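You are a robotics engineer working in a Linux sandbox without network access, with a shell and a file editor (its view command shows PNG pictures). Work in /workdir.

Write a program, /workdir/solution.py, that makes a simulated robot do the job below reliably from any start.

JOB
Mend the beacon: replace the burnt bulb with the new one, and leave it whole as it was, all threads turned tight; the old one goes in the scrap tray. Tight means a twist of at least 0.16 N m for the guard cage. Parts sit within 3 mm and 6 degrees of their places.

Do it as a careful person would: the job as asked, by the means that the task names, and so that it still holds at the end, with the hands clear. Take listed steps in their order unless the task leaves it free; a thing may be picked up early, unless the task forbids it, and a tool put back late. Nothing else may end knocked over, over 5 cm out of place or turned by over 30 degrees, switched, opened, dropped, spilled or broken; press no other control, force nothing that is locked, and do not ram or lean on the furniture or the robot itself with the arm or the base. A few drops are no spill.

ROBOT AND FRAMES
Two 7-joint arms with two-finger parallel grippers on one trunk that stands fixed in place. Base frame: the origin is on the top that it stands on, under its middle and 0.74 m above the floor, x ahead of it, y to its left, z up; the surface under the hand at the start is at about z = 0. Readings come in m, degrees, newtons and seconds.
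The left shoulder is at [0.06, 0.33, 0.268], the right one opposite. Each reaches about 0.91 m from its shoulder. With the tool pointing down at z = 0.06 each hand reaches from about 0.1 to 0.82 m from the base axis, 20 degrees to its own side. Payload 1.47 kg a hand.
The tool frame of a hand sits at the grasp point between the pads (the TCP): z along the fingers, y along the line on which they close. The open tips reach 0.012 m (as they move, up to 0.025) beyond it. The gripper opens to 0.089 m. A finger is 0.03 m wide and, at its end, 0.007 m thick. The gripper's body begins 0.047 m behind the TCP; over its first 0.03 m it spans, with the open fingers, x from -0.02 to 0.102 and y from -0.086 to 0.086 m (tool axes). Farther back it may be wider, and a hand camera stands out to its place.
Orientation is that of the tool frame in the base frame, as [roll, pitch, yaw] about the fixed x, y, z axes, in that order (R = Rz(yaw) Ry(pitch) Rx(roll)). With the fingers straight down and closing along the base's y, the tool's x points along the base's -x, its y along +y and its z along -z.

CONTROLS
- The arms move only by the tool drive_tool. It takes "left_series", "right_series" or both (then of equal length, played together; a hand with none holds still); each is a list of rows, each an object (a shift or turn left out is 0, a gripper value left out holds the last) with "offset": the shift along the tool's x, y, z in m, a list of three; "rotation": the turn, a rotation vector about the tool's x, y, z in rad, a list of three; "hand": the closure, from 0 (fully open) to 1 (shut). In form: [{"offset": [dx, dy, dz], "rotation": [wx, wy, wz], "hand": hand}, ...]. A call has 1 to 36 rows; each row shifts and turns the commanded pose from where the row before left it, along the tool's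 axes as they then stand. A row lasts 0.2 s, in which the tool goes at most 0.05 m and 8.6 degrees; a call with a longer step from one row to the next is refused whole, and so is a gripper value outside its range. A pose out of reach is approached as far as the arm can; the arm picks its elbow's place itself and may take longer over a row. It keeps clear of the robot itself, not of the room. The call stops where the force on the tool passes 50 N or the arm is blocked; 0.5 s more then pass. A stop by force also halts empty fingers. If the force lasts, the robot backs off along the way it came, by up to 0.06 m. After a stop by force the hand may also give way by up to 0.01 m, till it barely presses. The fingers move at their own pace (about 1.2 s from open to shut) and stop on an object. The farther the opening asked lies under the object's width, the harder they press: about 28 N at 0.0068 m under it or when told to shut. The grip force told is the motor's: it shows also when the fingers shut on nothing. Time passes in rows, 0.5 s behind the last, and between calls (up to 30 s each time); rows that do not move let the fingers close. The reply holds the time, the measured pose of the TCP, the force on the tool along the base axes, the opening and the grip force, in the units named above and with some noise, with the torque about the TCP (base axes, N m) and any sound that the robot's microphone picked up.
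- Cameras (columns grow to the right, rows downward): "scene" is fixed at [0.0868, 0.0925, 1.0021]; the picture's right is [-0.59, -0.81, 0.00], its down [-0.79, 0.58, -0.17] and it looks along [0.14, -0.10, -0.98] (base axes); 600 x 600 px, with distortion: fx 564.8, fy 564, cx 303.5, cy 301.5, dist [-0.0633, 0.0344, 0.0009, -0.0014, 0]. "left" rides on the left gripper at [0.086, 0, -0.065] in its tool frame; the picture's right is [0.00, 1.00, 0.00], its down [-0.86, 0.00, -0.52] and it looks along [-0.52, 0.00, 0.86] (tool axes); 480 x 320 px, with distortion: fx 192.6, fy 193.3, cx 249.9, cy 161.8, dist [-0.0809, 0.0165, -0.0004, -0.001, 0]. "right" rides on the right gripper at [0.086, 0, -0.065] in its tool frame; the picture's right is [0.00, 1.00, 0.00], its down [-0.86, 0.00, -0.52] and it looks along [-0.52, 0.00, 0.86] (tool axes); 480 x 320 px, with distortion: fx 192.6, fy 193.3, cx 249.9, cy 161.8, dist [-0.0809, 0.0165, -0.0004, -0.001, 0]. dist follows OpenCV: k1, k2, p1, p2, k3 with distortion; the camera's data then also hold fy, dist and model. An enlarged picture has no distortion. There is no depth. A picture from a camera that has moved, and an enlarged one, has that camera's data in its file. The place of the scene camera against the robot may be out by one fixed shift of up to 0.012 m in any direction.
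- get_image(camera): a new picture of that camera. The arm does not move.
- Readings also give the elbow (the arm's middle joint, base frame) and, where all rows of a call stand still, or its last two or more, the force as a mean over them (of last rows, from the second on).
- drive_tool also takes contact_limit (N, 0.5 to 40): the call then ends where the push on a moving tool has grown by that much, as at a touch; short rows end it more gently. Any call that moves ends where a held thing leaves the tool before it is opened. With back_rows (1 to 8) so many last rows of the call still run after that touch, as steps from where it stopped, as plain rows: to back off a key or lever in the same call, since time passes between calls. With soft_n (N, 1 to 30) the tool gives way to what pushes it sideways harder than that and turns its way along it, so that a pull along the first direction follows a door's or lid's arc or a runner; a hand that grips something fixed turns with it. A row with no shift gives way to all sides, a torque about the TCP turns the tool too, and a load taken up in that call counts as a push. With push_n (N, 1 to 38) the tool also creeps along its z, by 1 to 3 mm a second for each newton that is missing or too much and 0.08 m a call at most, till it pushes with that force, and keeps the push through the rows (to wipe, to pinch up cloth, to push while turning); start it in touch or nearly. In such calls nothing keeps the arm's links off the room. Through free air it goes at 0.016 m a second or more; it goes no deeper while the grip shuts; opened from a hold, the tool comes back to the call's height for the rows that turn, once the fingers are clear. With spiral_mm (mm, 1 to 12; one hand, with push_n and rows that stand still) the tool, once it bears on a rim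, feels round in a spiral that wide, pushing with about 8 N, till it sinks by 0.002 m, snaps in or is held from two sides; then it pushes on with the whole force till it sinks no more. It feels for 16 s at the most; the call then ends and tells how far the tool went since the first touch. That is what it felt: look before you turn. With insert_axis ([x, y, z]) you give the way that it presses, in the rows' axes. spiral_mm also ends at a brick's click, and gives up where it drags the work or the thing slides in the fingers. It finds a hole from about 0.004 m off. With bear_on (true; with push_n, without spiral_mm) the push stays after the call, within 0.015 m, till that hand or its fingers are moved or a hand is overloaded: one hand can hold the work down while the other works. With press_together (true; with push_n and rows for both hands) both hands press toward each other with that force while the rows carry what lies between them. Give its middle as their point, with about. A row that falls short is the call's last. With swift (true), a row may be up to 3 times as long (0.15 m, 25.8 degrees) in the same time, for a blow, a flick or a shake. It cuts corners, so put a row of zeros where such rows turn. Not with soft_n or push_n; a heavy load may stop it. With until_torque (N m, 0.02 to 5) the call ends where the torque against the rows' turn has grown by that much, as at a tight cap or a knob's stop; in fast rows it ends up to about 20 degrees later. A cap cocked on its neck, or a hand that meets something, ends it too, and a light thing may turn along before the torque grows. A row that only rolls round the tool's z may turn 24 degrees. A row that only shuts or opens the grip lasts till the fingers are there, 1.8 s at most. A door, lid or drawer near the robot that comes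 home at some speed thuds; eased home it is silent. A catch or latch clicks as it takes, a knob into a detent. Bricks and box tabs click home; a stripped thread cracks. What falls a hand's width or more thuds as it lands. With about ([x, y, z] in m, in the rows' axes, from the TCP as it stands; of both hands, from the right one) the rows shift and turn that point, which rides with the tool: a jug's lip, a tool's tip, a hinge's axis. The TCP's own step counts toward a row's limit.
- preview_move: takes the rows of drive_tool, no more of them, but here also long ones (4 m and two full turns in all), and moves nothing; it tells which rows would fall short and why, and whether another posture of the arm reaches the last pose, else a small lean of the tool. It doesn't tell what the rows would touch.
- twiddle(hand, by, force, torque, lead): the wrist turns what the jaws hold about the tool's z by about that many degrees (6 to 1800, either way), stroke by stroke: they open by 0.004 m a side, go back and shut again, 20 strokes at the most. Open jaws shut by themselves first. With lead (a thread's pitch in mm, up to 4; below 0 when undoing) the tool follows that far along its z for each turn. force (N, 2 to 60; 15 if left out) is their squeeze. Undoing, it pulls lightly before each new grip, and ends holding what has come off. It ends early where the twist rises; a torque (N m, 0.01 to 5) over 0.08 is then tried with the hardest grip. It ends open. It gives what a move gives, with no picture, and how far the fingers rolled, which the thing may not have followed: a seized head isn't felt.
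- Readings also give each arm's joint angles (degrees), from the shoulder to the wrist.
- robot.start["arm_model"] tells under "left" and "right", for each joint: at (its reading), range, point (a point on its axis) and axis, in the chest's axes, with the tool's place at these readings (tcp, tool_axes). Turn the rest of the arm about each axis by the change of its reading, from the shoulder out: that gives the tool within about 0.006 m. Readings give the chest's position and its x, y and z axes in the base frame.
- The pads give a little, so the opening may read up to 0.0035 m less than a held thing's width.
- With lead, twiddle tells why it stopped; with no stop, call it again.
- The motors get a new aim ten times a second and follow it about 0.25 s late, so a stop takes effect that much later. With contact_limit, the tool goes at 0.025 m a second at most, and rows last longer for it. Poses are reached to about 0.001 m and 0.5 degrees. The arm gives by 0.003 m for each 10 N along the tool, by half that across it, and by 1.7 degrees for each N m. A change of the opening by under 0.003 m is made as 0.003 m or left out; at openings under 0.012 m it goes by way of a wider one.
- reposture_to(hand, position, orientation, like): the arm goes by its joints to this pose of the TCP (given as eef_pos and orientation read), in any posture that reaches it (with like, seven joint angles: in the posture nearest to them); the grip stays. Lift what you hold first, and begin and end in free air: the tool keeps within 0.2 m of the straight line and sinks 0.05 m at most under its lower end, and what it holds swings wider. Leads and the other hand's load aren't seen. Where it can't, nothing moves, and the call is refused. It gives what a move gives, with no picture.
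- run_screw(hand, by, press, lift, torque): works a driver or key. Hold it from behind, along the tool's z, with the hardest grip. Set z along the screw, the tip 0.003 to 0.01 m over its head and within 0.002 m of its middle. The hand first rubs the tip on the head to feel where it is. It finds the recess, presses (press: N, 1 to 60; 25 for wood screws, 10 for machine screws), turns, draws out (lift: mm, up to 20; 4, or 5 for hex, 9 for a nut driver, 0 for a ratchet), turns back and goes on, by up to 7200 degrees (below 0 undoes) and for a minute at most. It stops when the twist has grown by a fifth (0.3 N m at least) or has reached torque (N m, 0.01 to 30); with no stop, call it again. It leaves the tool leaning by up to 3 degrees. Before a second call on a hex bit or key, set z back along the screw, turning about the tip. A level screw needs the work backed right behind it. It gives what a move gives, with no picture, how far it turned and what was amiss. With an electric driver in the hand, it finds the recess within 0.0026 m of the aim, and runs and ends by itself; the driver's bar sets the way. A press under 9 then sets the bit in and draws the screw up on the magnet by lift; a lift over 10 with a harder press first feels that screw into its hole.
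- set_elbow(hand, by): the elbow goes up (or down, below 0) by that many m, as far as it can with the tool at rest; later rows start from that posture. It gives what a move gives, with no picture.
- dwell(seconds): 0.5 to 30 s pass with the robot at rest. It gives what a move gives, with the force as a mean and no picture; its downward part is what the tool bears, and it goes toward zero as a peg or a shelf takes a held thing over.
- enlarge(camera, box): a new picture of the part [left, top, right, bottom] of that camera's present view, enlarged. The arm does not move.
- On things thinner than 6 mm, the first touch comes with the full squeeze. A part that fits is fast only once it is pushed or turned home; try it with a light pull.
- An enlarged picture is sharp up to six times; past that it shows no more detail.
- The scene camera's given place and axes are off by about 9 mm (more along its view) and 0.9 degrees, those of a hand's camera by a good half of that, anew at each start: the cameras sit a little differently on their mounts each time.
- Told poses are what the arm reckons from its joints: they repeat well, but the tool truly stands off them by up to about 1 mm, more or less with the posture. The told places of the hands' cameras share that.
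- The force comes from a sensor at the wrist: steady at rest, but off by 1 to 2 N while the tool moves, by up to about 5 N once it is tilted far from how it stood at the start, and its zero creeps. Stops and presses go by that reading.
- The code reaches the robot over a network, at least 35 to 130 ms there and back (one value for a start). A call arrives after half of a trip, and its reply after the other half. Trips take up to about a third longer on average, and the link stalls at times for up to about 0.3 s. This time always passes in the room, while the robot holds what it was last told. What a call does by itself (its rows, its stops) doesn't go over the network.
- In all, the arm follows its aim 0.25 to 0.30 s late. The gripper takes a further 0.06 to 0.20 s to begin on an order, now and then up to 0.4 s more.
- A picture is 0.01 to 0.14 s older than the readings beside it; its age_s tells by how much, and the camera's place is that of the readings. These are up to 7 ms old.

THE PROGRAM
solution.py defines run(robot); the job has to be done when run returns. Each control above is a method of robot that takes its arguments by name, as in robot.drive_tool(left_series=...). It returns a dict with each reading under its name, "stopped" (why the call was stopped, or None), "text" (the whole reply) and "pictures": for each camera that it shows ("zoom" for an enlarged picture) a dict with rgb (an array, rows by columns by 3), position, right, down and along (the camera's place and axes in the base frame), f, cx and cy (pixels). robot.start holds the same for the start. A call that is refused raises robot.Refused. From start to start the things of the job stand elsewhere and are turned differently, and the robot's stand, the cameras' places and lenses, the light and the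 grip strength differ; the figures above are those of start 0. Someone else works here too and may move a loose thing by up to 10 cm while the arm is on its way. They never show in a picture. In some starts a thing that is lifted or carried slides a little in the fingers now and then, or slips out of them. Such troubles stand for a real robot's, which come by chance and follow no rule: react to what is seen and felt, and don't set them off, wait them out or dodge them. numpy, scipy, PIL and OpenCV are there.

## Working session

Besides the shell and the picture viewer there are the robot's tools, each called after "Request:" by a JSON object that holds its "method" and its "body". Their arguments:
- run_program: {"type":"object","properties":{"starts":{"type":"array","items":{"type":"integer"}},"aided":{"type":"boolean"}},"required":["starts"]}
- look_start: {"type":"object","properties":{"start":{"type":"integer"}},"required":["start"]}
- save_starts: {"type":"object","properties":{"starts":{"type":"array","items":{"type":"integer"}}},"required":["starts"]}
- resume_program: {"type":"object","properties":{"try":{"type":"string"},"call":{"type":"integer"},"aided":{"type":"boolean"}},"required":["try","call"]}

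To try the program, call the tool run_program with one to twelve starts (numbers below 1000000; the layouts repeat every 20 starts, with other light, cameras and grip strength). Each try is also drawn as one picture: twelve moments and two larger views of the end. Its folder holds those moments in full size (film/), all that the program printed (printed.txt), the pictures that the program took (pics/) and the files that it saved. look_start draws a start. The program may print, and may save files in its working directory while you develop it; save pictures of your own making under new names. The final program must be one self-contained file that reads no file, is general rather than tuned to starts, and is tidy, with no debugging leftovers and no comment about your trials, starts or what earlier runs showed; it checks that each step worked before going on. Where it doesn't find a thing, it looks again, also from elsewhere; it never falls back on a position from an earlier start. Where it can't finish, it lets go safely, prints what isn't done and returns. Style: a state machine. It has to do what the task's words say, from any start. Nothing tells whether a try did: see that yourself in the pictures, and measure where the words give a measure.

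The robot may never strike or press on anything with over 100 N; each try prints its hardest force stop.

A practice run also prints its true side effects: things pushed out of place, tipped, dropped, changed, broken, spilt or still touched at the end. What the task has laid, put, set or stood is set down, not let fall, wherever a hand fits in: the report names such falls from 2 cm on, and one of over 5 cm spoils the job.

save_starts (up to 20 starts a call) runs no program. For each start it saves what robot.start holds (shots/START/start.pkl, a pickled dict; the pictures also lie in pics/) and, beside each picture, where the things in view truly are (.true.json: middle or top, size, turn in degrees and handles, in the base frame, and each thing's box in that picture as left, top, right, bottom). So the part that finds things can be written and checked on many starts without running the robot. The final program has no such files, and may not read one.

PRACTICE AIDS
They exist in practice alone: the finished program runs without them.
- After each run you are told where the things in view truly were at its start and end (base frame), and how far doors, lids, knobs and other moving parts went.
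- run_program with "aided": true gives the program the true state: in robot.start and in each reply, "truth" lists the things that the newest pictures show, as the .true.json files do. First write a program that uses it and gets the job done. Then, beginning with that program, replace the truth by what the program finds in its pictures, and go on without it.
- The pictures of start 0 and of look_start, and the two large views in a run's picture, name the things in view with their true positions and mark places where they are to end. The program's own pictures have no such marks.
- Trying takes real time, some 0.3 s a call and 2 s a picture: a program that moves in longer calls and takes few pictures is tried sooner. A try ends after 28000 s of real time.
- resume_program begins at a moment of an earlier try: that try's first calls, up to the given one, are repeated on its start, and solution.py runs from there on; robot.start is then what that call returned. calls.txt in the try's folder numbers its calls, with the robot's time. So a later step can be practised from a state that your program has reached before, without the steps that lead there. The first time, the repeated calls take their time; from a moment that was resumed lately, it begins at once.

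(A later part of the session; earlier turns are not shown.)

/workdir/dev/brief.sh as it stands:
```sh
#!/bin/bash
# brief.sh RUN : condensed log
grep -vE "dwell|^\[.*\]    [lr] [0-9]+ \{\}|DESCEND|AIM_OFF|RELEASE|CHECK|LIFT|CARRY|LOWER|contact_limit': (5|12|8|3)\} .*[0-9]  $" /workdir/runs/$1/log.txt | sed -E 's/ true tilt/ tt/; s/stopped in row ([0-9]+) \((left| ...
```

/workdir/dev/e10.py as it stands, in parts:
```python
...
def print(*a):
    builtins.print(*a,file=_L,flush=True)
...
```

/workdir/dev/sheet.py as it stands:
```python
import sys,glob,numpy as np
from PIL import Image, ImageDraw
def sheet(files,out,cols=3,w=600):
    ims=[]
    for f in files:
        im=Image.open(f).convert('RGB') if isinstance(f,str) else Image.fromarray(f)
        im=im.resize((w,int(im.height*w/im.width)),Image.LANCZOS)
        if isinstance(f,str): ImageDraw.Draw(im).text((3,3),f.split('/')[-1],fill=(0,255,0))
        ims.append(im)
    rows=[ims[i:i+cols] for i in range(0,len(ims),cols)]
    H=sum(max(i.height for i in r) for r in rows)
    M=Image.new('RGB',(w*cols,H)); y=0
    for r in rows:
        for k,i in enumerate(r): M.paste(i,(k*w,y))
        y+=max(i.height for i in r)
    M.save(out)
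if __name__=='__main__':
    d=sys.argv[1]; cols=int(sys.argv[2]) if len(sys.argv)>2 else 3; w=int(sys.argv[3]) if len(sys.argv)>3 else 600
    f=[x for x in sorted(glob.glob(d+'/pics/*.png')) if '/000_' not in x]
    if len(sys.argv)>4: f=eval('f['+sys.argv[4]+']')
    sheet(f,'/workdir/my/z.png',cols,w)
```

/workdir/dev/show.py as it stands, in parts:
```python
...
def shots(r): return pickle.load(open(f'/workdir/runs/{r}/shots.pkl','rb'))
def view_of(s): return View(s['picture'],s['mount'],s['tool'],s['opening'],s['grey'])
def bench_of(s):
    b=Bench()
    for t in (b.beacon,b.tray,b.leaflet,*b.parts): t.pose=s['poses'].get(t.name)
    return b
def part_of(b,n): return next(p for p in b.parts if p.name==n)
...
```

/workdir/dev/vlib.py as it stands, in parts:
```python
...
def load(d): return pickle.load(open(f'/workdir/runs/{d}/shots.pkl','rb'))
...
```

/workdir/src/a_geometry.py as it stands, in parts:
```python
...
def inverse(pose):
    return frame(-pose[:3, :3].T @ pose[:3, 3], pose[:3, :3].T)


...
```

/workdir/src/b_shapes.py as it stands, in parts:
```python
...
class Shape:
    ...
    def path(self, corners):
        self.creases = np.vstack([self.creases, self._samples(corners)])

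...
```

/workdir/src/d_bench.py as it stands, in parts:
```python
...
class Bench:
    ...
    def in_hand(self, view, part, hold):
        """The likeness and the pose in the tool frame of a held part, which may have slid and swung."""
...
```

```bash
cd /workdir; dev/brief.sh 018_start2 170 | head -230
```

```text
[  0    0.0] SURVEY   left
[  5    8.8]   find_flat #0 1.0s beacon 0.75 (287.4 100.9 -0.0) tilt 0.0 yaw -90
[  5    8.8] CALIBRATE   left
[ 17   26.8]   calibrate #4 1.1s 4 views 0.67 mount (-1.8 1.5 -6.0) [-0.54  0.   -0.06] beacon (290.9 100.4 -0.0) tilt 0.0 yaw -90
[ 17   26.8] TAKE_STOCK   left
[ 20   30.7]   find_flat #5 3.9s leaflet 1.00 (523.1 142.5 0.0) tilt 0.0 yaw -99 ERR (2.1 -0.5) tt 0 yaw -100.0
[ 23   37.1]   find_flat #6 3.6s leaflet 0.80 (521.1 135.8 -0.0) tilt 0.0 yaw -99 ERR (0.1 -7.2) tt 0 yaw -100.0
[ 27   50.5]   find_flat #7 0.6s scrap tray 0.74 (302.7 -129.7 0.0) tilt 0.0 yaw 90 ERR (2.7 0.3) tt 0 yaw -90.0
[ 30   54.3]   find_flat #8 1.0s scrap tray 0.93 (301.2 -130.0 0.0) tilt 0.0 yaw 91 ERR (1.2 -0.0) tt 0 yaw -90.0
[ 30   54.3] SEARCH new bulb  left
[ 33   58.6]   candidates #9 2.5s new bulb [0] 0.52 (175.9 162.7 29.2) tilt 0.3 yaw 32 ERR (0.9 -0.3 0.2) tt 0 yaw 152.0 | 0.35 (631.5 -149.5 28.9) tilt 2.1 yaw 59 ERR (4
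[ 34   58.6]   confirm #10 0.5s new bulb 0.56 (175.9 163.2 29.2) tilt 0.6 yaw 32 ERR (0.9 0.2 0.2) tt 0 yaw 152.0
[ 40   70.4]   pinpoint #12 25.0s new bulb 0.62 (175.6 163.2 28.8) tilt 0.8 yaw -148 ERR (0.6 0.2 -0.2) tt 0 yaw 152.0
[ 40   70.4] APPROACH guard cage TABLE left
[ 44   99.8]   confirm #13 0.7s guard cage 0.68 (291.0 100.3 106.0) tilt 0.1 yaw -89 ERR (1.0 0.3 -0.0) tt 0 yaw -90.0
[ 47  105.8] UNSCREW guard cage TABLE left
[ 93  186.2]   in_hand #14 1.6s guard cage 0.69 hold (-0.5 0.8 108.5) swing 0.1 | (290.5 100.7 195.0) tilt 0.2 yaw 119 ERR (0.5 0.7 0.0) tt 0 yaw -61.0
[ 95  190.2] UPSET guard cage TABLE left the part has left the fingers
[ 95  190.2] RECOVER guard cage TABLE left
[ 97  193.6] SEARCH guard cage TABLE left
[100  195.8]   candidates #15 3.4s guard cage [0] 0.36 (280.1 104.9 114.7) tilt 21.5 yaw -171 ERR (-77.9 -163.1 84.7) tt 96 yaw 93.0 | 0.35 (363.0 267.9 48.0) tilt 1.7 ya
[101  195.8]   confirm #16 0.7s guard cage 0.25 (278.6 109.4 108.6) tilt 22.0 yaw -124 ERR (-79.4 -158.6 78.6) tt 96 yaw 93.0
[102  195.8]   confirm #17 0.2s guard cage 0.19 (364.4 268.5 47.9) tilt 2.8 yaw 10 ERR (6.4 0.5 17.9) tt 96 yaw 93.0
[103  195.8]   confirm #18 0.2s guard cage 0.19 (364.5 268.5 48.0) tilt 2.7 yaw 10 ERR (6.5 0.5 18.0) tt 96 yaw 93.0
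[103  195.8]   candidates #18 11.3s guard cage [96] 0.51 (361.3 265.7 35.1) tilt 92.3 yaw 107 ERR (3.3 -2.3 5.1) tt 96 yaw 93.0 | 0.40 (376.7 271.3 35.0) tilt 91.0 yaw 10
[104  195.8]   confirm #19 0.5s guard cage 0.43 (362.0 268.8 34.8) tilt 91.7 yaw 107 ERR (4.0 0.8 4.8) tt 96 yaw 93.0
[110  221.1]   pinpoint #21 24.8s guard cage 0.53 (359.1 268.3 30.0) tilt 95.7 yaw 114 ERR (1.1 0.3 0.0) tt 96 yaw 93.0
[110  221.1] APPROACH dome TABLE left
[114  250.3]   confirm #22 0.1s dome 0.77 (290.8 100.1 95.5) tilt 0.1 yaw -90 ERR (0.8 0.1 0.5) tt 0 yaw -90.0
[121  261.6]   in_hand #23 0.4s dome 0.77 hold (-0.7 0.7 52.9) swing 0.5 | (290.4 100.2 169.1) tilt 0.5 yaw -90 ERR (0.4 0.2 0.1) tt 0 yaw -90.0
[124  266.1]   in_hand #24 0.3s dome 0.75 hold (-0.9 0.8 53.1) swing 0.5 | (180.2 -38.7 148.1) tilt 0.6 yaw -101 ERR (0.2 0.3 0.1) tt 0 yaw -96.0
[127  278.3]    l 12 {'cl': 3} p=(180.1 -38.4 52.9) F=[0.5, 0.4, -0.2] Tz=0.0 w=0.0504 j7=58.6 STOP10  
[130  282.1]   confirm #25 0.0s dome 0.83 (181.3 -38.2 37.0) tilt 1.0 yaw -101 ERR (1.3 -0.2 0.0) tt 0 yaw -96.0
[130  282.1] APPROACH holding collar TABLE left
[134  286.5]   confirm #26 0.1s holding collar 0.85 (291.0 100.1 75.6) tilt 0.1 yaw -90 ERR (1.0 0.1 0.6) tt 0 yaw -90.0
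[140  296.8]   in_hand #27 0.4s holding collar 0.89 hold (-0.7 0.7 36.1) swing 0.1 | (290.7 100.4 143.3) tilt 0.2 yaw -90 ERR (0.7 0.4 -0.7) tt 0 yaw -90.0
[143  302.8]   in_hand #28 0.2s holding collar 0.86 hold (-0.8 0.8 36.3) swing 0.1 | (339.8 420.7 122.6) tilt 0.5 yaw -90 ERR (0.8 0.7 -0.4) tt 0 yaw -91.0
[147  315.9]    l 12 {'cl': 3} p=(339.4 421.5 35.5) F=[0.6, 0.1, 0.1] Tz=0.0 w=0.0409 j7=31.4 STOP10  
[150  319.5]   confirm #29 0.0s holding collar 0.86 (340.1 421.7 13.0) tilt 0.5 yaw -90 ERR (1.1 0.7 0.0) tt 0 yaw -95.0
[150  319.5] APPROACH burnt bulb TRAY left
[154  325.0]   confirm #30 0.5s burnt bulb 0.67 (291.1 100.5 87.0) tilt 0.2 yaw -90 ERR (1.1 0.5 0.0) tt 0 yaw -90.0
[160  334.6]   in_hand #31 1.2s burnt bulb 0.44 hold (0.1 0.5 46.8) swing 0.1 | (291.0 101.5 117.6) tilt 0.2 yaw -91 ERR (1.0 1.5 -0.4) tt 0 yaw -90.0
[163  340.4]   in_hand #32 1.0s burnt bulb 0.50 hold (0.3 0.5 46.7) swing 0.0 | (301.1 -129.0 138.9) tilt 0.3 yaw -91 ERR (1.1 1.0 0.9) tt 0 yaw -90.0
[164  340.4]   find_flat #33 0.6s scrap tray 0.93 (302.1 -128.6 0.0) tilt 0.0 yaw 91 ERR (2.1 1.4) tt 0 yaw -90.0
[167  353.8]    l 10 {'cl': 3} p=(300.4 -130.4 51.4) F=[0.6, -0.2, -0.1] Tz=-0.01 w=0.0216 j7=85.7 STOP8 o 
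[170  357.4]   confirm #34 0.2s burnt bulb 0.76 (301.1 -130.2 33.8) tilt 0.2 yaw -30 ERR (2.1 0.8 0.8) tt 0 yaw -90.0
[170  357.4] APPROACH new bulb SOCKET left
[171  357.4]    preview: left hand would fall short: row 14 (row 14: the arm would meet the robot's body; short by 0.006 m and 0.0 degrees; another posture of the arm rea
[172  357.4]    preview: left hand would fall short: row 14 (row 14: the arm would meet the robot's body; short by 0.006 m and 0.0 degrees; another posture of the arm rea
[173  357.4]    preview: left hand would fall short: row 20 (row 20: the arm would meet the robot's body; short by 0.006 m and 0.0 degrees; another posture of the arm rea
[174  357.4]    preview: left hand would fall short: row 12 (row 12: the arm would meet the robot's body; short by 0.006 m and 0.0 degrees; another posture of the arm rea
[175  357.4]    preview: left hand would fall short: row 28 (row 28: the arm would meet the robot's body; short by 0.007 m and 0.0 degrees; another posture of the arm rea
[178  366.3]   confirm #35 0.2s new bulb 0.74 (174.7 163.8 29.3) tilt 0.6 yaw -147 ERR (-0.3 0.8 0.3) tt 0 yaw 152.0
[182  373.3]   between_jaws #36 0.1s new bulb 0.65 (174.5 163.8 29.0) tilt 1.5 yaw -147 ERR (-0.5 0.8 -0.0) tt 0 yaw 152.0
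[185  376.8]   in_hand #37 0.8s new bulb 0.67 hold (-1.1 0.5 46.8) swing 1.9 | (174.0 164.2 58.9) tilt 1.8 yaw -148 ERR (-0.0 0.2 -0.1) tt 0 yaw 153.0
[188  381.6]   in_hand #38 1.0s new bulb 0.62 hold (-1.2 0.5 46.9) swing 1.9 | (289.8 100.2 138.6) tilt 1.8 yaw -149 ERR (-0.2 0.2 -0.4) tt 0 yaw 151.0
[188  381.6]   sight_beacon #38 0.0s (290.0 100.3 0.0) tilt 0.0 yaw -90
[190  389.1]    l 24 {'cl': 3} p=(289.2 99.3 104.6) F=[0.6, 0.1, 0.3] Tz=-0.01 w=0.0216 j7=-84.3 STOP23  
[193  392.7]   confirm #39 0.4s new bulb 0.77 (289.6 99.7 87.0) tilt 0.1 yaw -88 ERR (-0.4 -0.3 -0.0) tt 0 yaw 151.0
[193  392.7] APPROACH holding collar SOCKET left
[197  398.6]   confirm #40 0.1s holding collar 0.84 (339.8 421.1 12.9) tilt 0.6 yaw -90 ERR (0.8 0.1 -0.1) tt 0 yaw -95.0
[201  403.8]   between_jaws #41 0.0s holding collar 0.84 (339.6 421.2 12.6) tilt 0.5 yaw -90 ERR (0.6 0.2 -0.4) tt 0 yaw -95.0
[204  407.2]   in_hand #42 0.2s holding collar 0.88 hold (0.5 0.6 35.9) swing 0.0 | (340.0 421.1 42.5) tilt 0.1 yaw -91 ERR (1.0 0.1 -0.5) tt 0 yaw -95.0
[207  413.8]   in_hand #43 0.3s holding collar 0.82 hold (0.3 0.7 36.1) swing 0.0 | (290.5 99.8 158.9) tilt 0.1 yaw -90 ERR (0.5 -0.2 -1.1) tt 0 yaw -95.0
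[207  413.8]   sight_beacon #43 0.0s (290.3 99.9 0.0) tilt 0.0 yaw -90
[209  423.3]    l 36 {'cl': 3} p=(291.3 98.8 97.1) F=[0.7, -0.2, 0.3] Tz=-0.01 w=0.0409 j7=-68.7 STOP36  
[212  426.9]   confirm #44 0.1s holding collar 0.74 (290.4 99.0 75.5) tilt 0.1 yaw -90 ERR (0.4 0.0 0.5) tt 0 yaw -95.0
[212  426.9] APPROACH dome SOCKET left
[216  431.4]   confirm #45 0.1s dome 0.83 (180.0 -38.0 37.7) tilt 0.1 yaw -101 ERR (-0.0 0.0 0.7) tt 0 yaw -96.0
[220  436.6]   between_jaws #46 0.0s dome 0.75 (180.1 -37.9 37.0) tilt 0.5 yaw -101 ERR (0.1 0.1 -0.0) tt 0 yaw -96.0
[223  440.6]   in_hand #47 0.3s dome 0.71 hold (-0.7 0.5 53.6) swing 0.2 | (180.2 -37.7 66.3) tilt 0.1 yaw -100 ERR (0.2 0.3 -0.7) tt 0 yaw -96.0
[226  445.6]   in_hand #48 0.4s dome 0.74 hold (-0.9 0.7 53.6) swing 0.2 | (291.3 99.6 182.7) tilt 0.1 yaw -89 ERR (0.3 0.6 -0.3) tt 0 yaw -85.0
[226  445.6]   sight_beacon #48 0.0s (290.3 99.8 0.0) tilt 0.0 yaw -90
[228  454.7]    l 36 {'cl': 3} p=(289.9 98.8 121.9) F=[0.1, 1.0, -1.2] Tz=-0.01 w=0.0504 j7=-51.4 STOP33  
[229  454.7]   in_hand #49 0.4s dome 0.65 hold (-1.0 0.8 53.8) swing 0.2 | (290.4 99.9 105.4) tilt 0.1 yaw -89 ERR (0.4 0.9 -0.6) tt 0 yaw -85.0
[232  460.0]    l 9 {'cl': 3} p=(289.6 99.0 110.7) F=[1.0, 0.3, 0.3] Tz=-0.01 w=0.0504 j7=-51.2 STOP8 o 
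[235  463.6]   confirm #50 0.2s dome 0.78 (290.3 99.8 95.5) tilt 0.0 yaw -90 ERR (0.3 0.8 0.5) tt 0 yaw -85.0
[235  463.6] APPROACH guard cage SOCKET left
[239  468.6]   confirm #51 0.5s guard cage 0.54 (358.1 267.9 30.3) tilt 96.1 yaw 114 ERR (0.1 -0.1 0.3) tt 96 yaw 93.0
[243  474.4]   between_jaws #52 0.1s guard cage 0.60 (358.0 267.9 30.1) tilt 95.6 yaw 114 ERR (-0.0 -0.1 0.1) tt 96 yaw 93.0
[246  478.2]   in_hand #53 0.8s guard cage 0.63 hold (97.0 0.3 12.9) swing 89.7 | (357.6 267.6 59.8) tilt 95.9 yaw 114 ERR (0.6 -0.4 -0.2) tt 96 yaw 94.0
[249  486.7]   in_hand #54 0.8s guard cage 0.71 hold (96.8 0.4 13.2) swing 89.7 | (360.9 280.3 145.0) tilt 96.1 yaw -80 ERR (0.9 0.3 -1.0) tt 96 yaw -100.0
[252  499.9]    l 12 {'cl': 3} p=(308.6 280.0 38.0) F=[0.7, -0.1, -1.7] Tz=-0.01 w=0.0311 j7=56.0 STOP12  
[255  503.5]   confirm #55 0.2s guard cage 0.58 (359.2 280.1 30.1) tilt 95.8 yaw -80 ERR (0.2 0.1 0.1) tt 96 yaw -100.0
[255  503.5] APPROACH guard cage SOCKET left
[256  503.5]    preview: left hand would fall short: row 4, 5, 6, 7, 8, 9 (row 4: joint 4 at its end (1 is at the shoulder); short by 0.01 m and 6.0 degrees; no clear pos
[257  503.5]    preview: left hand would fall short: row 4, 5, 6, 7, 8, 9 (row 4: joint 4 at its end (1 is at the shoulder); short by 0.01 m and 6.0 degrees; no clear pos
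[258  503.5]    preview: left hand would fall short: row 4, 5, 6, 7, 8, 9 (row 4: joint 4 at its end (1 is at the shoulder); short by 0.01 m and 6.0 degrees; no clear pos
[261  506.1]   confirm #56 0.2s guard cage 0.60 (359.1 280.2 29.9) tilt 95.8 yaw -80 ERR (0.1 0.2 -0.1) tt 96 yaw -100.0
[262  506.1]    preview: left hand would fall short: row 4, 5, 6, 7, 8, 9, 10 (row 4: joint 4 at its end (1 is at the shoulder); short by 0.007 m and 5.0 degrees; no clea
[263  506.1]    preview: left hand would fall short: row 4, 5, 6, 7, 8, 9, 10 (row 4: joint 4 at its end (1 is at the shoulder); short by 0.007 m and 5.0 degrees; no clea
[264  506.1]    preview: left hand would fall short: row 4, 5, 6, 7, 8, 9, 10 (row 4: joint 4 at its end (1 is at the shoulder); short by 0.007 m and 5.0 degrees; no clea
[272  516.2]   between_jaws #57 0.0s guard cage 0.67 (359.1 280.3 29.7) tilt 95.7 yaw -80 ERR (0.1 0.3 -0.3) tt 96 yaw -100.0
[279  524.3]   in_hand #58 0.8s guard cage 0.73 hold (97.3 0.4 11.8) swing 89.8 | (359.2 280.5 60.9) tilt 95.8 yaw -80 ERR (0.2 0.5 -0.1) tt 95 yaw -100.0
[282  528.1]   in_hand #59 0.8s guard cage 0.66 hold (97.1 0.3 12.0) swing 89.8 | (339.1 301.0 144.3) tilt 95.8 yaw -80 ERR (0.1 0.0 -0.7) tt 95 yaw -100.0
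[293  550.0]    l 12 {'cl': 3} p=(285.9 300.5 36.9) F=[0.5, -0.3, -1.6] Tz=0.0 w=0.0311 j7=51.8 STOP12  
[300  558.0]   confirm #60 0.2s guard cage 0.61 (337.1 300.7 30.2) tilt 95.9 yaw -79 ERR (0.1 0.7 0.2) tt 96 yaw -99.0
[300  558.0] APPROACH guard cage SOCKET left
[301  558.0]    preview: left hand would fall short: row 4, 5, 6, 7, 8, 9, 10 (row 4: joint 2, 4 at its end (1 is at the shoulder); short by 0.01 m and 6.0 degrees; no cl
[302  558.0]    preview: left hand would fall short: row 4, 5, 6, 7, 8, 9, 10 (row 4: joint 2, 4 at its end (1 is at the shoulder); short by 0.01 m and 6.0 degrees; no cl
[305  560.3]   confirm #61 0.2s guard cage 0.59 (337.1 300.7 30.1) tilt 96.1 yaw -79 ERR (0.1 0.7 0.1) tt 96 yaw -99.0
[306  560.3]    preview: left hand would fall short: row 4, 5, 6, 7, 8, 9, 10 (row 4: joint 2, 4 at its end (1 is at the shoulder); short by 0.01 m and 6.0 degrees; no cl
[307  560.3]    preview: left hand would fall short: row 4, 5, 6, 7, 8, 9, 10 (row 4: joint 2, 4 at its end (1 is at the shoulder); short by 0.01 m and 6.0 degrees; no cl
[311  566.0]   between_jaws #62 0.0s guard cage 0.69 (336.8 300.7 30.0) tilt 95.6 yaw -80 ERR (-0.2 0.7 -0.0) tt 96 yaw -99.0
[314  570.2]   in_hand #63 0.8s guard cage 0.71 hold (95.1 0.4 12.1) swing 90.3 | (337.0 301.4 60.0) tilt 96.1 yaw -79 ERR (1.0 0.4 0.0) tt 95 yaw -99.0
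[317  573.9]   in_hand #64 0.9s guard cage 0.71 hold (95.0 0.3 12.4) swing 90.2 | (341.2 301.2 145.2) tilt 96.0 yaw -79 ERR (0.2 0.2 -0.8) tt 95 yaw -99.0
[324  591.6]    l 12 {'cl': 3} p=(294.0 299.8 37.8) F=[0.2, -0.4, -0.6] Tz=-0.01 w=0.0311 j7=51.8 STOP12  
[335  604.1]   confirm #65 0.2s guard cage 0.60 (342.9 300.4 30.0) tilt 95.9 yaw -80 ERR (-0.1 0.4 -0.0) tt 96 yaw -100.0
[335  604.1] APPROACH guard cage SOCKET left
[336  604.1]    preview: left hand would fall short: row 4, 5, 6, 7, 8, 9, 10 (row 4: joint 2, 4 at its end (1 is at the shoulder); short by 0.008 m and 5.0 degrees; no c
[337  604.1]    preview: left hand would fall short: row 4, 5, 6, 7, 8, 9, 10 (row 4: joint 2, 4 at its end (1 is at the shoulder); short by 0.008 m and 5.0 degrees; no c
[344  610.9]   confirm #66 0.2s guard cage 0.61 (343.2 300.5 30.1) tilt 96.1 yaw -79 ERR (0.2 0.5 0.1) tt 96 yaw -100.0
[345  610.9]    preview: left hand would fall short: row 4, 5, 6, 7, 8, 9, 10 (row 4: joint 2, 4 at its end (1 is at the shoulder); short by 0.009 m and 5.0 degrees; no c
[346  610.9]    preview: left hand would fall short: row 4, 5, 6, 7, 8, 9, 10 (row 4: joint 2, 4 at its end (1 is at the shoulder); short by 0.009 m and 5.0 degrees; no c
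[358  625.1]   between_jaws #67 0.0s guard cage 0.67 (342.7 300.6 29.9) tilt 95.7 yaw -80 ERR (-0.3 0.6 -0.1) tt 96 yaw -100.0
[365  633.5]   in_hand #68 0.9s guard cage 0.72 hold (94.7 0.5 12.0) swing 90.1 | (344.9 301.1 60.2) tilt 96.1 yaw -79 ERR (-0.1 0.1 -0.8) tt 96 yaw -99.0
[372  641.6]   in_hand #69 0.8s guard cage 0.70 hold (94.9 0.4 12.2) swing 90.0 | (342.9 301.4 145.3) tilt 96.0 yaw -79 ERR (0.9 0.4 -0.7) tt 96 yaw -99.0
[379  659.2]    l 12 {'cl': 3} p=(291.6 300.9 37.5) F=[1.0, 0.2, -0.6] Tz=0.01 w=0.0311 j7=51.1 STOP12  
[382  663.0]   confirm #70 0.2s guard cage 0.61 (340.7 301.8 30.1) tilt 95.9 yaw -79 ERR (0.7 0.8 0.1) tt 96 yaw -99.0
[382  663.0] APPROACH guard cage SOCKET left
[383  663.0]    preview: left hand would fall short: row 4, 5, 6, 7, 8, 9, 10 (row 4: joint 2, 4 at its end (1 is at the shoulder); short by 0.01 m and 6.0 degrees; no cl
[384  663.0]    preview: left hand would fall short: row 4, 5, 6, 7, 8, 9, 10 (row 4: joint 2, 4 at its end (1 is at the shoulder); short by 0.01 m and 6.0 degrees; no cl
[387  665.4]   confirm #71 0.2s guard cage 0.59 (340.4 301.7 30.3) tilt 95.9 yaw -79 ERR (0.4 0.7 0.3) tt 96 yaw -99.0
[388  665.4]    preview: left hand would fall short: row 3, 4, 5, 6, 7, 8, 9 (row 3: joint 2, 4 at its end (1 is at the shoulder); short by 0.005 m and 3.0 degrees; no cl
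[389  665.4]    preview: left hand would fall short: row 3, 4, 5, 6, 7, 8, 9 (row 3: joint 2, 4 at its end (1 is at the shoulder); short by 0.005 m and 3.0 degrees; no cl
[393  670.9]   between_jaws #72 0.0s guard cage 0.68 (340.3 301.4 29.9) tilt 95.6 yaw -80 ERR (0.3 0.4 -0.1) tt 96 yaw -99.0
[396  675.6]   in_hand #73 0.8s guard cage 0.51 hold (90.2 1.8 46.4) swing 75.4 | (339.2 301.9 38.2) tilt 81.5 yaw -92 ERR (0.2 0.9 -1.8) tt 82 yaw -83.0
[399  681.5]   in_hand #74 0.8s guard cage 0.54 hold (59.4 3.1 94.2) swing 38.9 | (337.6 304.6 118.3) tilt 59.6 yaw -157 ERR (0.6 -0.4 -0.7) tt 60 yaw -115.0
[402  687.1]   in_hand #75 0.9s guard cage 0.49 hold (59.2 2.8 94.4) swing 38.7 | (342.4 300.8 156.5) tilt 1.4 yaw -178 ERR (0.4 0.8 -0.5) tt 2 yaw -125.0
[409  704.6]    l 12 {'cl': 3} p=(342.4 288.5 111.1) F=[0.6, -1.0, 0.5] Tz=0.09 w=0.0316 j7=-25.3 STOP11  
[412  708.2]   confirm #76 0.2s guard cage 0.54 (340.7 300.9 47.6) tilt 0.4 yaw -178 ERR (0.7 0.9 -0.4) tt 0 yaw -125.0
[412  708.2] APPROACH guard cage SOCKET left
[415  711.3]   confirm #77 0.2s guard cage 0.65 (340.4 300.9 47.6) tilt 0.2 yaw -125 ERR (0.4 0.9 -0.4) tt 0 yaw -125.0
[419  716.8]   between_jaws #78 0.0s guard cage 0.73 (340.2 300.5 47.5) tilt 0.2 yaw -125 ERR (0.2 0.5 -0.5) tt 0 yaw -125.0
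[422  720.5]   in_hand #79 0.8s guard cage 0.72 hold (1.7 0.5 106.0) swing 0.1 | (339.8 300.4 77.5) tilt 0.1 yaw -125 ERR (-0.2 0.4 -0.5) tt 0 yaw -125.0
[425  726.6]   in_hand #80 1.4s guard cage 0.68 hold (1.6 0.6 106.0) swing 0.2 | (290.8 101.0 211.2) tilt 0.1 yaw -149 ERR (0.8 1.0 -0.8) tt 0 yaw -150.0
[425  726.6]   sight_beacon #80 0.1s (291.0 99.8 0.0) tilt 0.0 yaw -90
[428  739.1]    l 7 {'cl': 3} p=(291.4 102.1 169.6) F=[1.4, -0.4, -3.6] Tz=-0.01 w=0.0316 j7=-44.3 STOP6 o 
[431  742.7]   confirm #81 0.6s guard cage 0.61 (290.9 100.5 111.7) tilt 0.4 yaw -150 ERR (0.9 0.5 -0.3) tt 0 yaw -150.0
[431  742.7] APPROACH guard cage TIGHTEN left
[434  745.2]   confirm #82 0.6s guard cage 0.62 (290.8 100.4 111.5) tilt 0.4 yaw -150 ERR (0.8 0.4 -0.5) tt 0 yaw -150.0
[437  751.1] TIGHTEN guard cage TIGHTEN left
[440  761.1]    l 24 {'push_n': 4, 'until_torque': 0.15} p=(289.5 100.6 166.6) F=[-4.5, -1.0, 3.3] Tz=-0.02 w=0.0316 j7=-135.3  
[445  774.5]    l 24 {'push_n': 4, 'until_torque': 0.15} p=(289.5 100.4 164.4) F=[-2.5, 1.1, 3.0] Tz=0.01 w=0.0316 j7=-147.2  
[453  791.5]    l 24 {'push_n': 4, 'until_torque': 0.15} p=(289.7 100.4 162.2) F=[-3.4, 1.2, 3.2] Tz=0.03 w=0.0316 j7=-147.7  
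[457  803.1]    l 24 {'push_n': 4, 'until_torque': 0.15} p=(289.7 99.8 161.8) F=[1.4, -0.4, 0.2] Tz=-0.23 w=0.0311 j7=-94.8 STOP21 the torque grew by  
[469  815.4]   confirm #83 0.6s guard cage 0.67 (290.8 100.4 106.0) tilt 0.1 yaw -89 ERR (0.8 0.4 -0.0) tt 0 yaw -149.0
[469  815.4] SEARCH burnt bulb TIGHTEN left
[472  819.5]   candidates #84 0.6s burnt bulb [0] 0.19 (343.9 7.6 29.0) tilt 0.6 yaw 47 ERR (44.9 138.6 -4.0) tt 0 yaw -90.0 | 0.18 (238.7 7.6 29.0) tilt 1.2 yaw 21 ERR (
[473  819.5]   confirm #85 0.5s burnt bulb 0.18 (344.1 8.6 29.0) tilt 1.8 yaw 40
[474  819.5]   confirm #86 0.5s burnt bulb 0.16 (241.6 18.4 29.0) tilt 3.8 yaw 31
[475  819.5]   confirm #87 0.2s burnt bulb 0.33 (301.5 -130.3 30.1) tilt 0.4 yaw 88 ERR (2.5 0.7 -2.9) tt 0 yaw -90.0
[483  832.2]   pinpoint #89 0.1s burnt bulb 0.64 (300.5 -130.1 31.5) tilt 0.1 yaw 90 ERR (1.5 0.9 -1.5) tt 0 yaw -90.0
[486  838.1]   find_flat #90 0.7s scrap tray 0.94 (301.4 -130.1 0.0) tilt 0.0 yaw 90 ERR (1.4 -0.1) tt 0 yaw -90.0
[486  838.1] RETIRE burnt bulb TIGHTEN left
[492  849.7] REPORT burnt bulb TIGHTEN left
[492  849.7] END moves 15 upsets 1 handovers 0 twist 0.3 trouble None cpu 129
```

```bash
cd /workdir; cat dev/show.py; cat dev/vlib.py; python3 - <<'E'
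import pickle,numpy as np
np.set_printoptions(precision=4,suppress=True)
S=pickle.load(open('runs/018_start2/shots.pkl','rb'))
for i in (35,36,37): print(S[i]['tool'], '\n', S[i]['hold'])
E
sed -n 20,50p runs/018_start0/log.txt | cut -c1-190
```

```text
"""show.py RUN i j k ... : views with the overlay of what the program believed"""
from vlib import *
def shots(r): return pickle.load(open(f'/workdir/runs/{r}/shots.pkl','rb'))
def view_of(s): return View(s['picture'],s['mount'],s['tool'],s['opening'],s['grey'])
def bench_of(s):
    b=Bench()
    for t in (b.beacon,b.tray,b.leaflet,*b.parts): t.pose=s['poses'].get(t.name)
    return b
def part_of(b,n): return next(p for p in b.parts if p.name==n)
if __name__=='__main__':
    ims=[]; r=None
    for a in sys.argv[1:]:
        if '_' in a: r=a; S=shots(r); continue
        s=S[int(a)]; b=bench_of(s); v=view_of(s)
        items=[(t.shape,t.pose) for t in b.things()]
        if s['part'] and s['part'] not in s['poses'] and s['hold'] is not None and s['state'] in('lift','aim_off','lower'): items.append((part_of(b,s['part']).shape,s['tool']@s['hold']))
        im=draw(v,items if os.environ.get('OV','1')=='1' else [],others=items)
        cv2.putText(im,f"{r} #{a} {s['state']}",(5,20),0,0.7,(0,255,0),2); ims.append(im)
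    sheet(ims,'/workdir/my/z.png',2 if len(ims)<7 else 3,800 if len(ims)<7 else 600)
import sys,pickle,glob,os,time
for f in ('a_geometry','b_shapes','c_vision','d_bench'): exec(open(f'/workdir/src/{f}.py').read())
np.set_printoptions(precision=2,suppress=True,linewidth=200)
from sheet import sheet
RUNS=['013_start1','013_start2']+[f'014_start{i}' for i in range(3,13)]
def load(d): return pickle.load(open(f'/workdir/runs/{d}/shots.pkl','rb'))
def mkview(s,mount=None,grey=None,h='left'):
    st=s['state']; p=list(s['pics'].values())[0]
    tool=frame(st[h+'_eef_pos'],Rotation.from_euler('xyz',st[h+'_orientation'],degrees=True).as_matrix())
    return View(p,np.eye(4) if mount is None else mount,tool,st[h+'_gripper_width'],grey)
def truth(s): return {t['name']:t for t in s['truth'] if 'centre' in t}
def draw(view,items,k=2,others=()):
    im=cv2.resize(np.clip(view.rgb,0,255).astype(np.uint8),None,fx=k,fy=k,interpolation=cv2.INTER_CUBIC)
    for shape,pose in items:
        r=max(1.0,0.5*MM/view.pixel_size(pose[:3,3]))
        P,px,n,o,w=view.match(shape,pose,[a for a in others if a[0] is not shape],r)
        for q,ok in zip(px,(w>0)&(abs(o)<r)):
            cv2.circle(im,tuple(np.round(((q+0.5)*k-0.5)*8).astype(int).tolist()),9,(0,255,0) if ok else (255,0,255),-1,cv2.LINE_AA,3)
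    return im
[[-0.9994 -0.0351  0.0001  0.176 ]
 [-0.0352  0.9994 -0.002   0.1635]
 [-0.     -0.0021 -0.9999  0.1219]
 [ 0.      0.      0.      1.    ]] 
 [[-0.8743  0.4842  0.0002  0.0003]
 [ 0.4848  0.875  -0.0003  0.0005]
 [ 0.0002 -0.0001 -0.9997  0.0467]
 [ 0.      0.      0.      1.    ]]
[[-0.9986 -0.0526 -0.0012  0.1742]
 [-0.0527  0.9986 -0.0007  0.164 ]
 [ 0.0013 -0.0008 -0.9999  0.0467]
 [ 0.      0.      0.      1.    ]] 
 [[-0.8743  0.4842  0.0002  0.0003]
 [ 0.4848  0.875  -0.0003  0.0005]
 [ 0.0002 -0.0001 -0.9997  0.0467]
 [ 0.      0.      0.      1.    ]]
[[-0.9986 -0.0524 -0.0012  0.1739]
 [-0.0525  0.9986 -0.0013  0.1637]
 [ 0.0013 -0.0013 -1.      0.0767]
 [ 0.      0.      0.      1.    ]] 
 [[ 0.8634 -0.5046  0.0017 -0.0002]
 [-0.5046 -0.8634 -0.      0.    ]
 [ 0.0015 -0.0009 -1.      0.0466]
 [ 0.      0.      0.      1.    ]]
[ 44   80.1]    l 24 {} p=(289.9 50.2 165.8) F=[-0.7, 0.7, 0.7] Tz=-0.02 w=0.0313 j7=132.7  
[ 45   81.3]    l 1 {} p=(289.9 50.2 165.8) F=[0.2, 0.2, 0.4] Tz=0.0 w=0.0536 j7=132.7  
[ 46   84.7]    l 14 {} p=(290.1 50.7 166.2) F=[0.1, 0.3, 0.7] Tz=0.0 w=0.0536 j7=-129.1  
[ 47   86.1]    l 1 {} p=(290.0 49.9 166.3) F=[-0.6, -2.3, 0.6] Tz=-0.02 w=0.0315 j7=-129.1  
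[ 48   91.5]    l 24 {} p=(290.1 49.8 167.7) F=[-1.1, -3.0, -1.3] Tz=-0.01 w=0.0315 j7=139.8  
[ 49   92.7]    l 1 {} p=(290.2 50.1 168.1) F=[-0.2, 0.1, 0.6] Tz=0.01 w=0.0541 j7=139.6  
[ 50   96.1]    l 14 {} p=(289.8 50.3 168.0) F=[0.0, 0.4, 0.3] Tz=0.0 w=0.0541 j7=-128.6  
[ 51   97.7]    l 1 {} p=(289.7 49.9 168.2) F=[-0.2, -1.5, 0.6] Tz=-0.01 w=0.032 j7=-128.5  
[ 52  103.0]    l 24 {} p=(289.8 50.1 170.0) F=[-0.7, -2.5, -0.7] Tz=-0.03 w=0.032 j7=139.3  
[ 53  104.1]    dwell (289.8 50.2 170.0) (420.0 -579.6 359.9)
[ 54  105.2]    dwell (289.8 50.2 170.0) (420.0 -579.6 359.9)
[ 55  106.2]    dwell (289.8 50.2 170.0) (420.0 -579.6 359.9)
[ 56  107.3]    dwell (289.8 50.2 170.0) (420.0 -579.6 359.9)
[ 57  108.5]    l 1 {} p=(290.1 50.0 171.0) F=[0.2, 0.4, 0.8] Tz=0.0 w=0.0541 j7=139.3  
[ 58  111.8]    l 14 {} p=(290.3 50.3 170.8) F=[-0.1, 0.6, 0.8] Tz=0.0 w=0.0541 j7=-128.5  
[ 59  112.9]    dwell (290.2 50.2 171.1) (419.9 -579.6 359.9)
[ 60  114.0]    dwell (290.2 50.2 171.1) (419.9 -579.6 359.9)
[ 61  115.0]    dwell (290.2 50.2 171.1) (419.9 -579.6 359.9)
[ 62  116.0]    dwell (290.2 50.2 171.1) (419.9 -579.6 359.9)
[ 63  118.0]    l 1 {} p=(290.2 49.8 171.2) F=[-1.2, -2.5, 0.8] Tz=0.02 w=0.0313 j7=-128.2  
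[ 64  123.4]    l 24 {} p=(290.2 50.4 172.9) F=[-0.7, -1.0, -0.6] Tz=0.0 w=0.0313 j7=140.1  
[ 65  124.4]    dwell (290.3 50.5 173.3) (420.0 -579.6 359.9)
[ 66  125.5]    dwell (290.3 50.5 172.9) (420.0 -579.5 359.9)
[ 67  126.5]    dwell (290.3 50.5 172.9) (420.0 -579.5 359.9)
[ 68  127.6]    dwell (290.3 50.5 172.9) (420.0 -579.6 359.9)
[ 69  129.6]    l 7 {'contact_limit': 8} p=(290.1 50.7 179.7) F=[0.3, -0.1, -1.0] Tz=0.0 w=0.0313 j7=139.9  
[ 70  130.6]    dwell (290.0 50.7 179.5) (420.0 -579.6 359.9)
[ 71  131.7]    dwell (290.0 50.7 179.5) (420.0 -579.6 359.9)
[ 72  132.7]    dwell (290.0 50.7 179.5) (420.0 -579.6 359.9)
[ 73  133.8]    dwell (290.0 50.7 179.5) (420.0 -579.6 359.9)
[ 73  133.8] LIFT guard cage TABLE left
```

```bash
cd /workdir/dev; cat > /tmp/t.py <<'E'
import sys; sys.path.insert(0,'/workdir/dev')
from show import *
S=shots('018_start2'); s=S[37]; b=bench_of(s); v=view_of(s); p=part_of(b,'new bulb')
old=prefer
def prefer2(a,c):
    for n,l in (('straight',a),('askew',c)):
        for q,P in l: H=inverse(v.tool)@P; print(n,round(q,2),H[:3,3]*1000,H[:3,2]*57.3)
    return old(a,c)
import show,vlib
vlib.prefer=prefer2
b.in_hand(v,p,s['hold']); print(s['truth']['bulb'])
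E
python3 /tmp/t.py; OV=1 python3 show.py 018_start2 37 38
```

```text
straight 0.55 [-0.33  0.3  47.08] [  0.16   0.03 -57.31]
straight 0.54 [-0.33  0.3  47.08] [  0.16   0.02 -57.31]
straight 0.32 [-0.27  0.2  46.78] [  0.12  -0.   -57.31]
askew 0.67 [-0.88  0.5  46.44] [  2.1    0.03 -57.27]
askew 0.67 [-1.06  0.47 46.77] [  1.91   0.06 -57.28]
askew 0.45 [ 0.06  0.23 43.23] [  5.03  -0.17 -57.09]
askew 0.6 [-0.31  0.37 44.98] [  3.15   0.07 -57.22]
askew 0.43 [-4.36  0.75 54.57] [ -3.    -0.3  -57.23]
{'name': 'bulb', 'centre': [0.174, 0.164, 0.059], 'size': [0.038, 0.038, 0.058], 'yaw': 153.0, 'tilt': 0, 'foot_top_z': [0.03, 0.088]}
```

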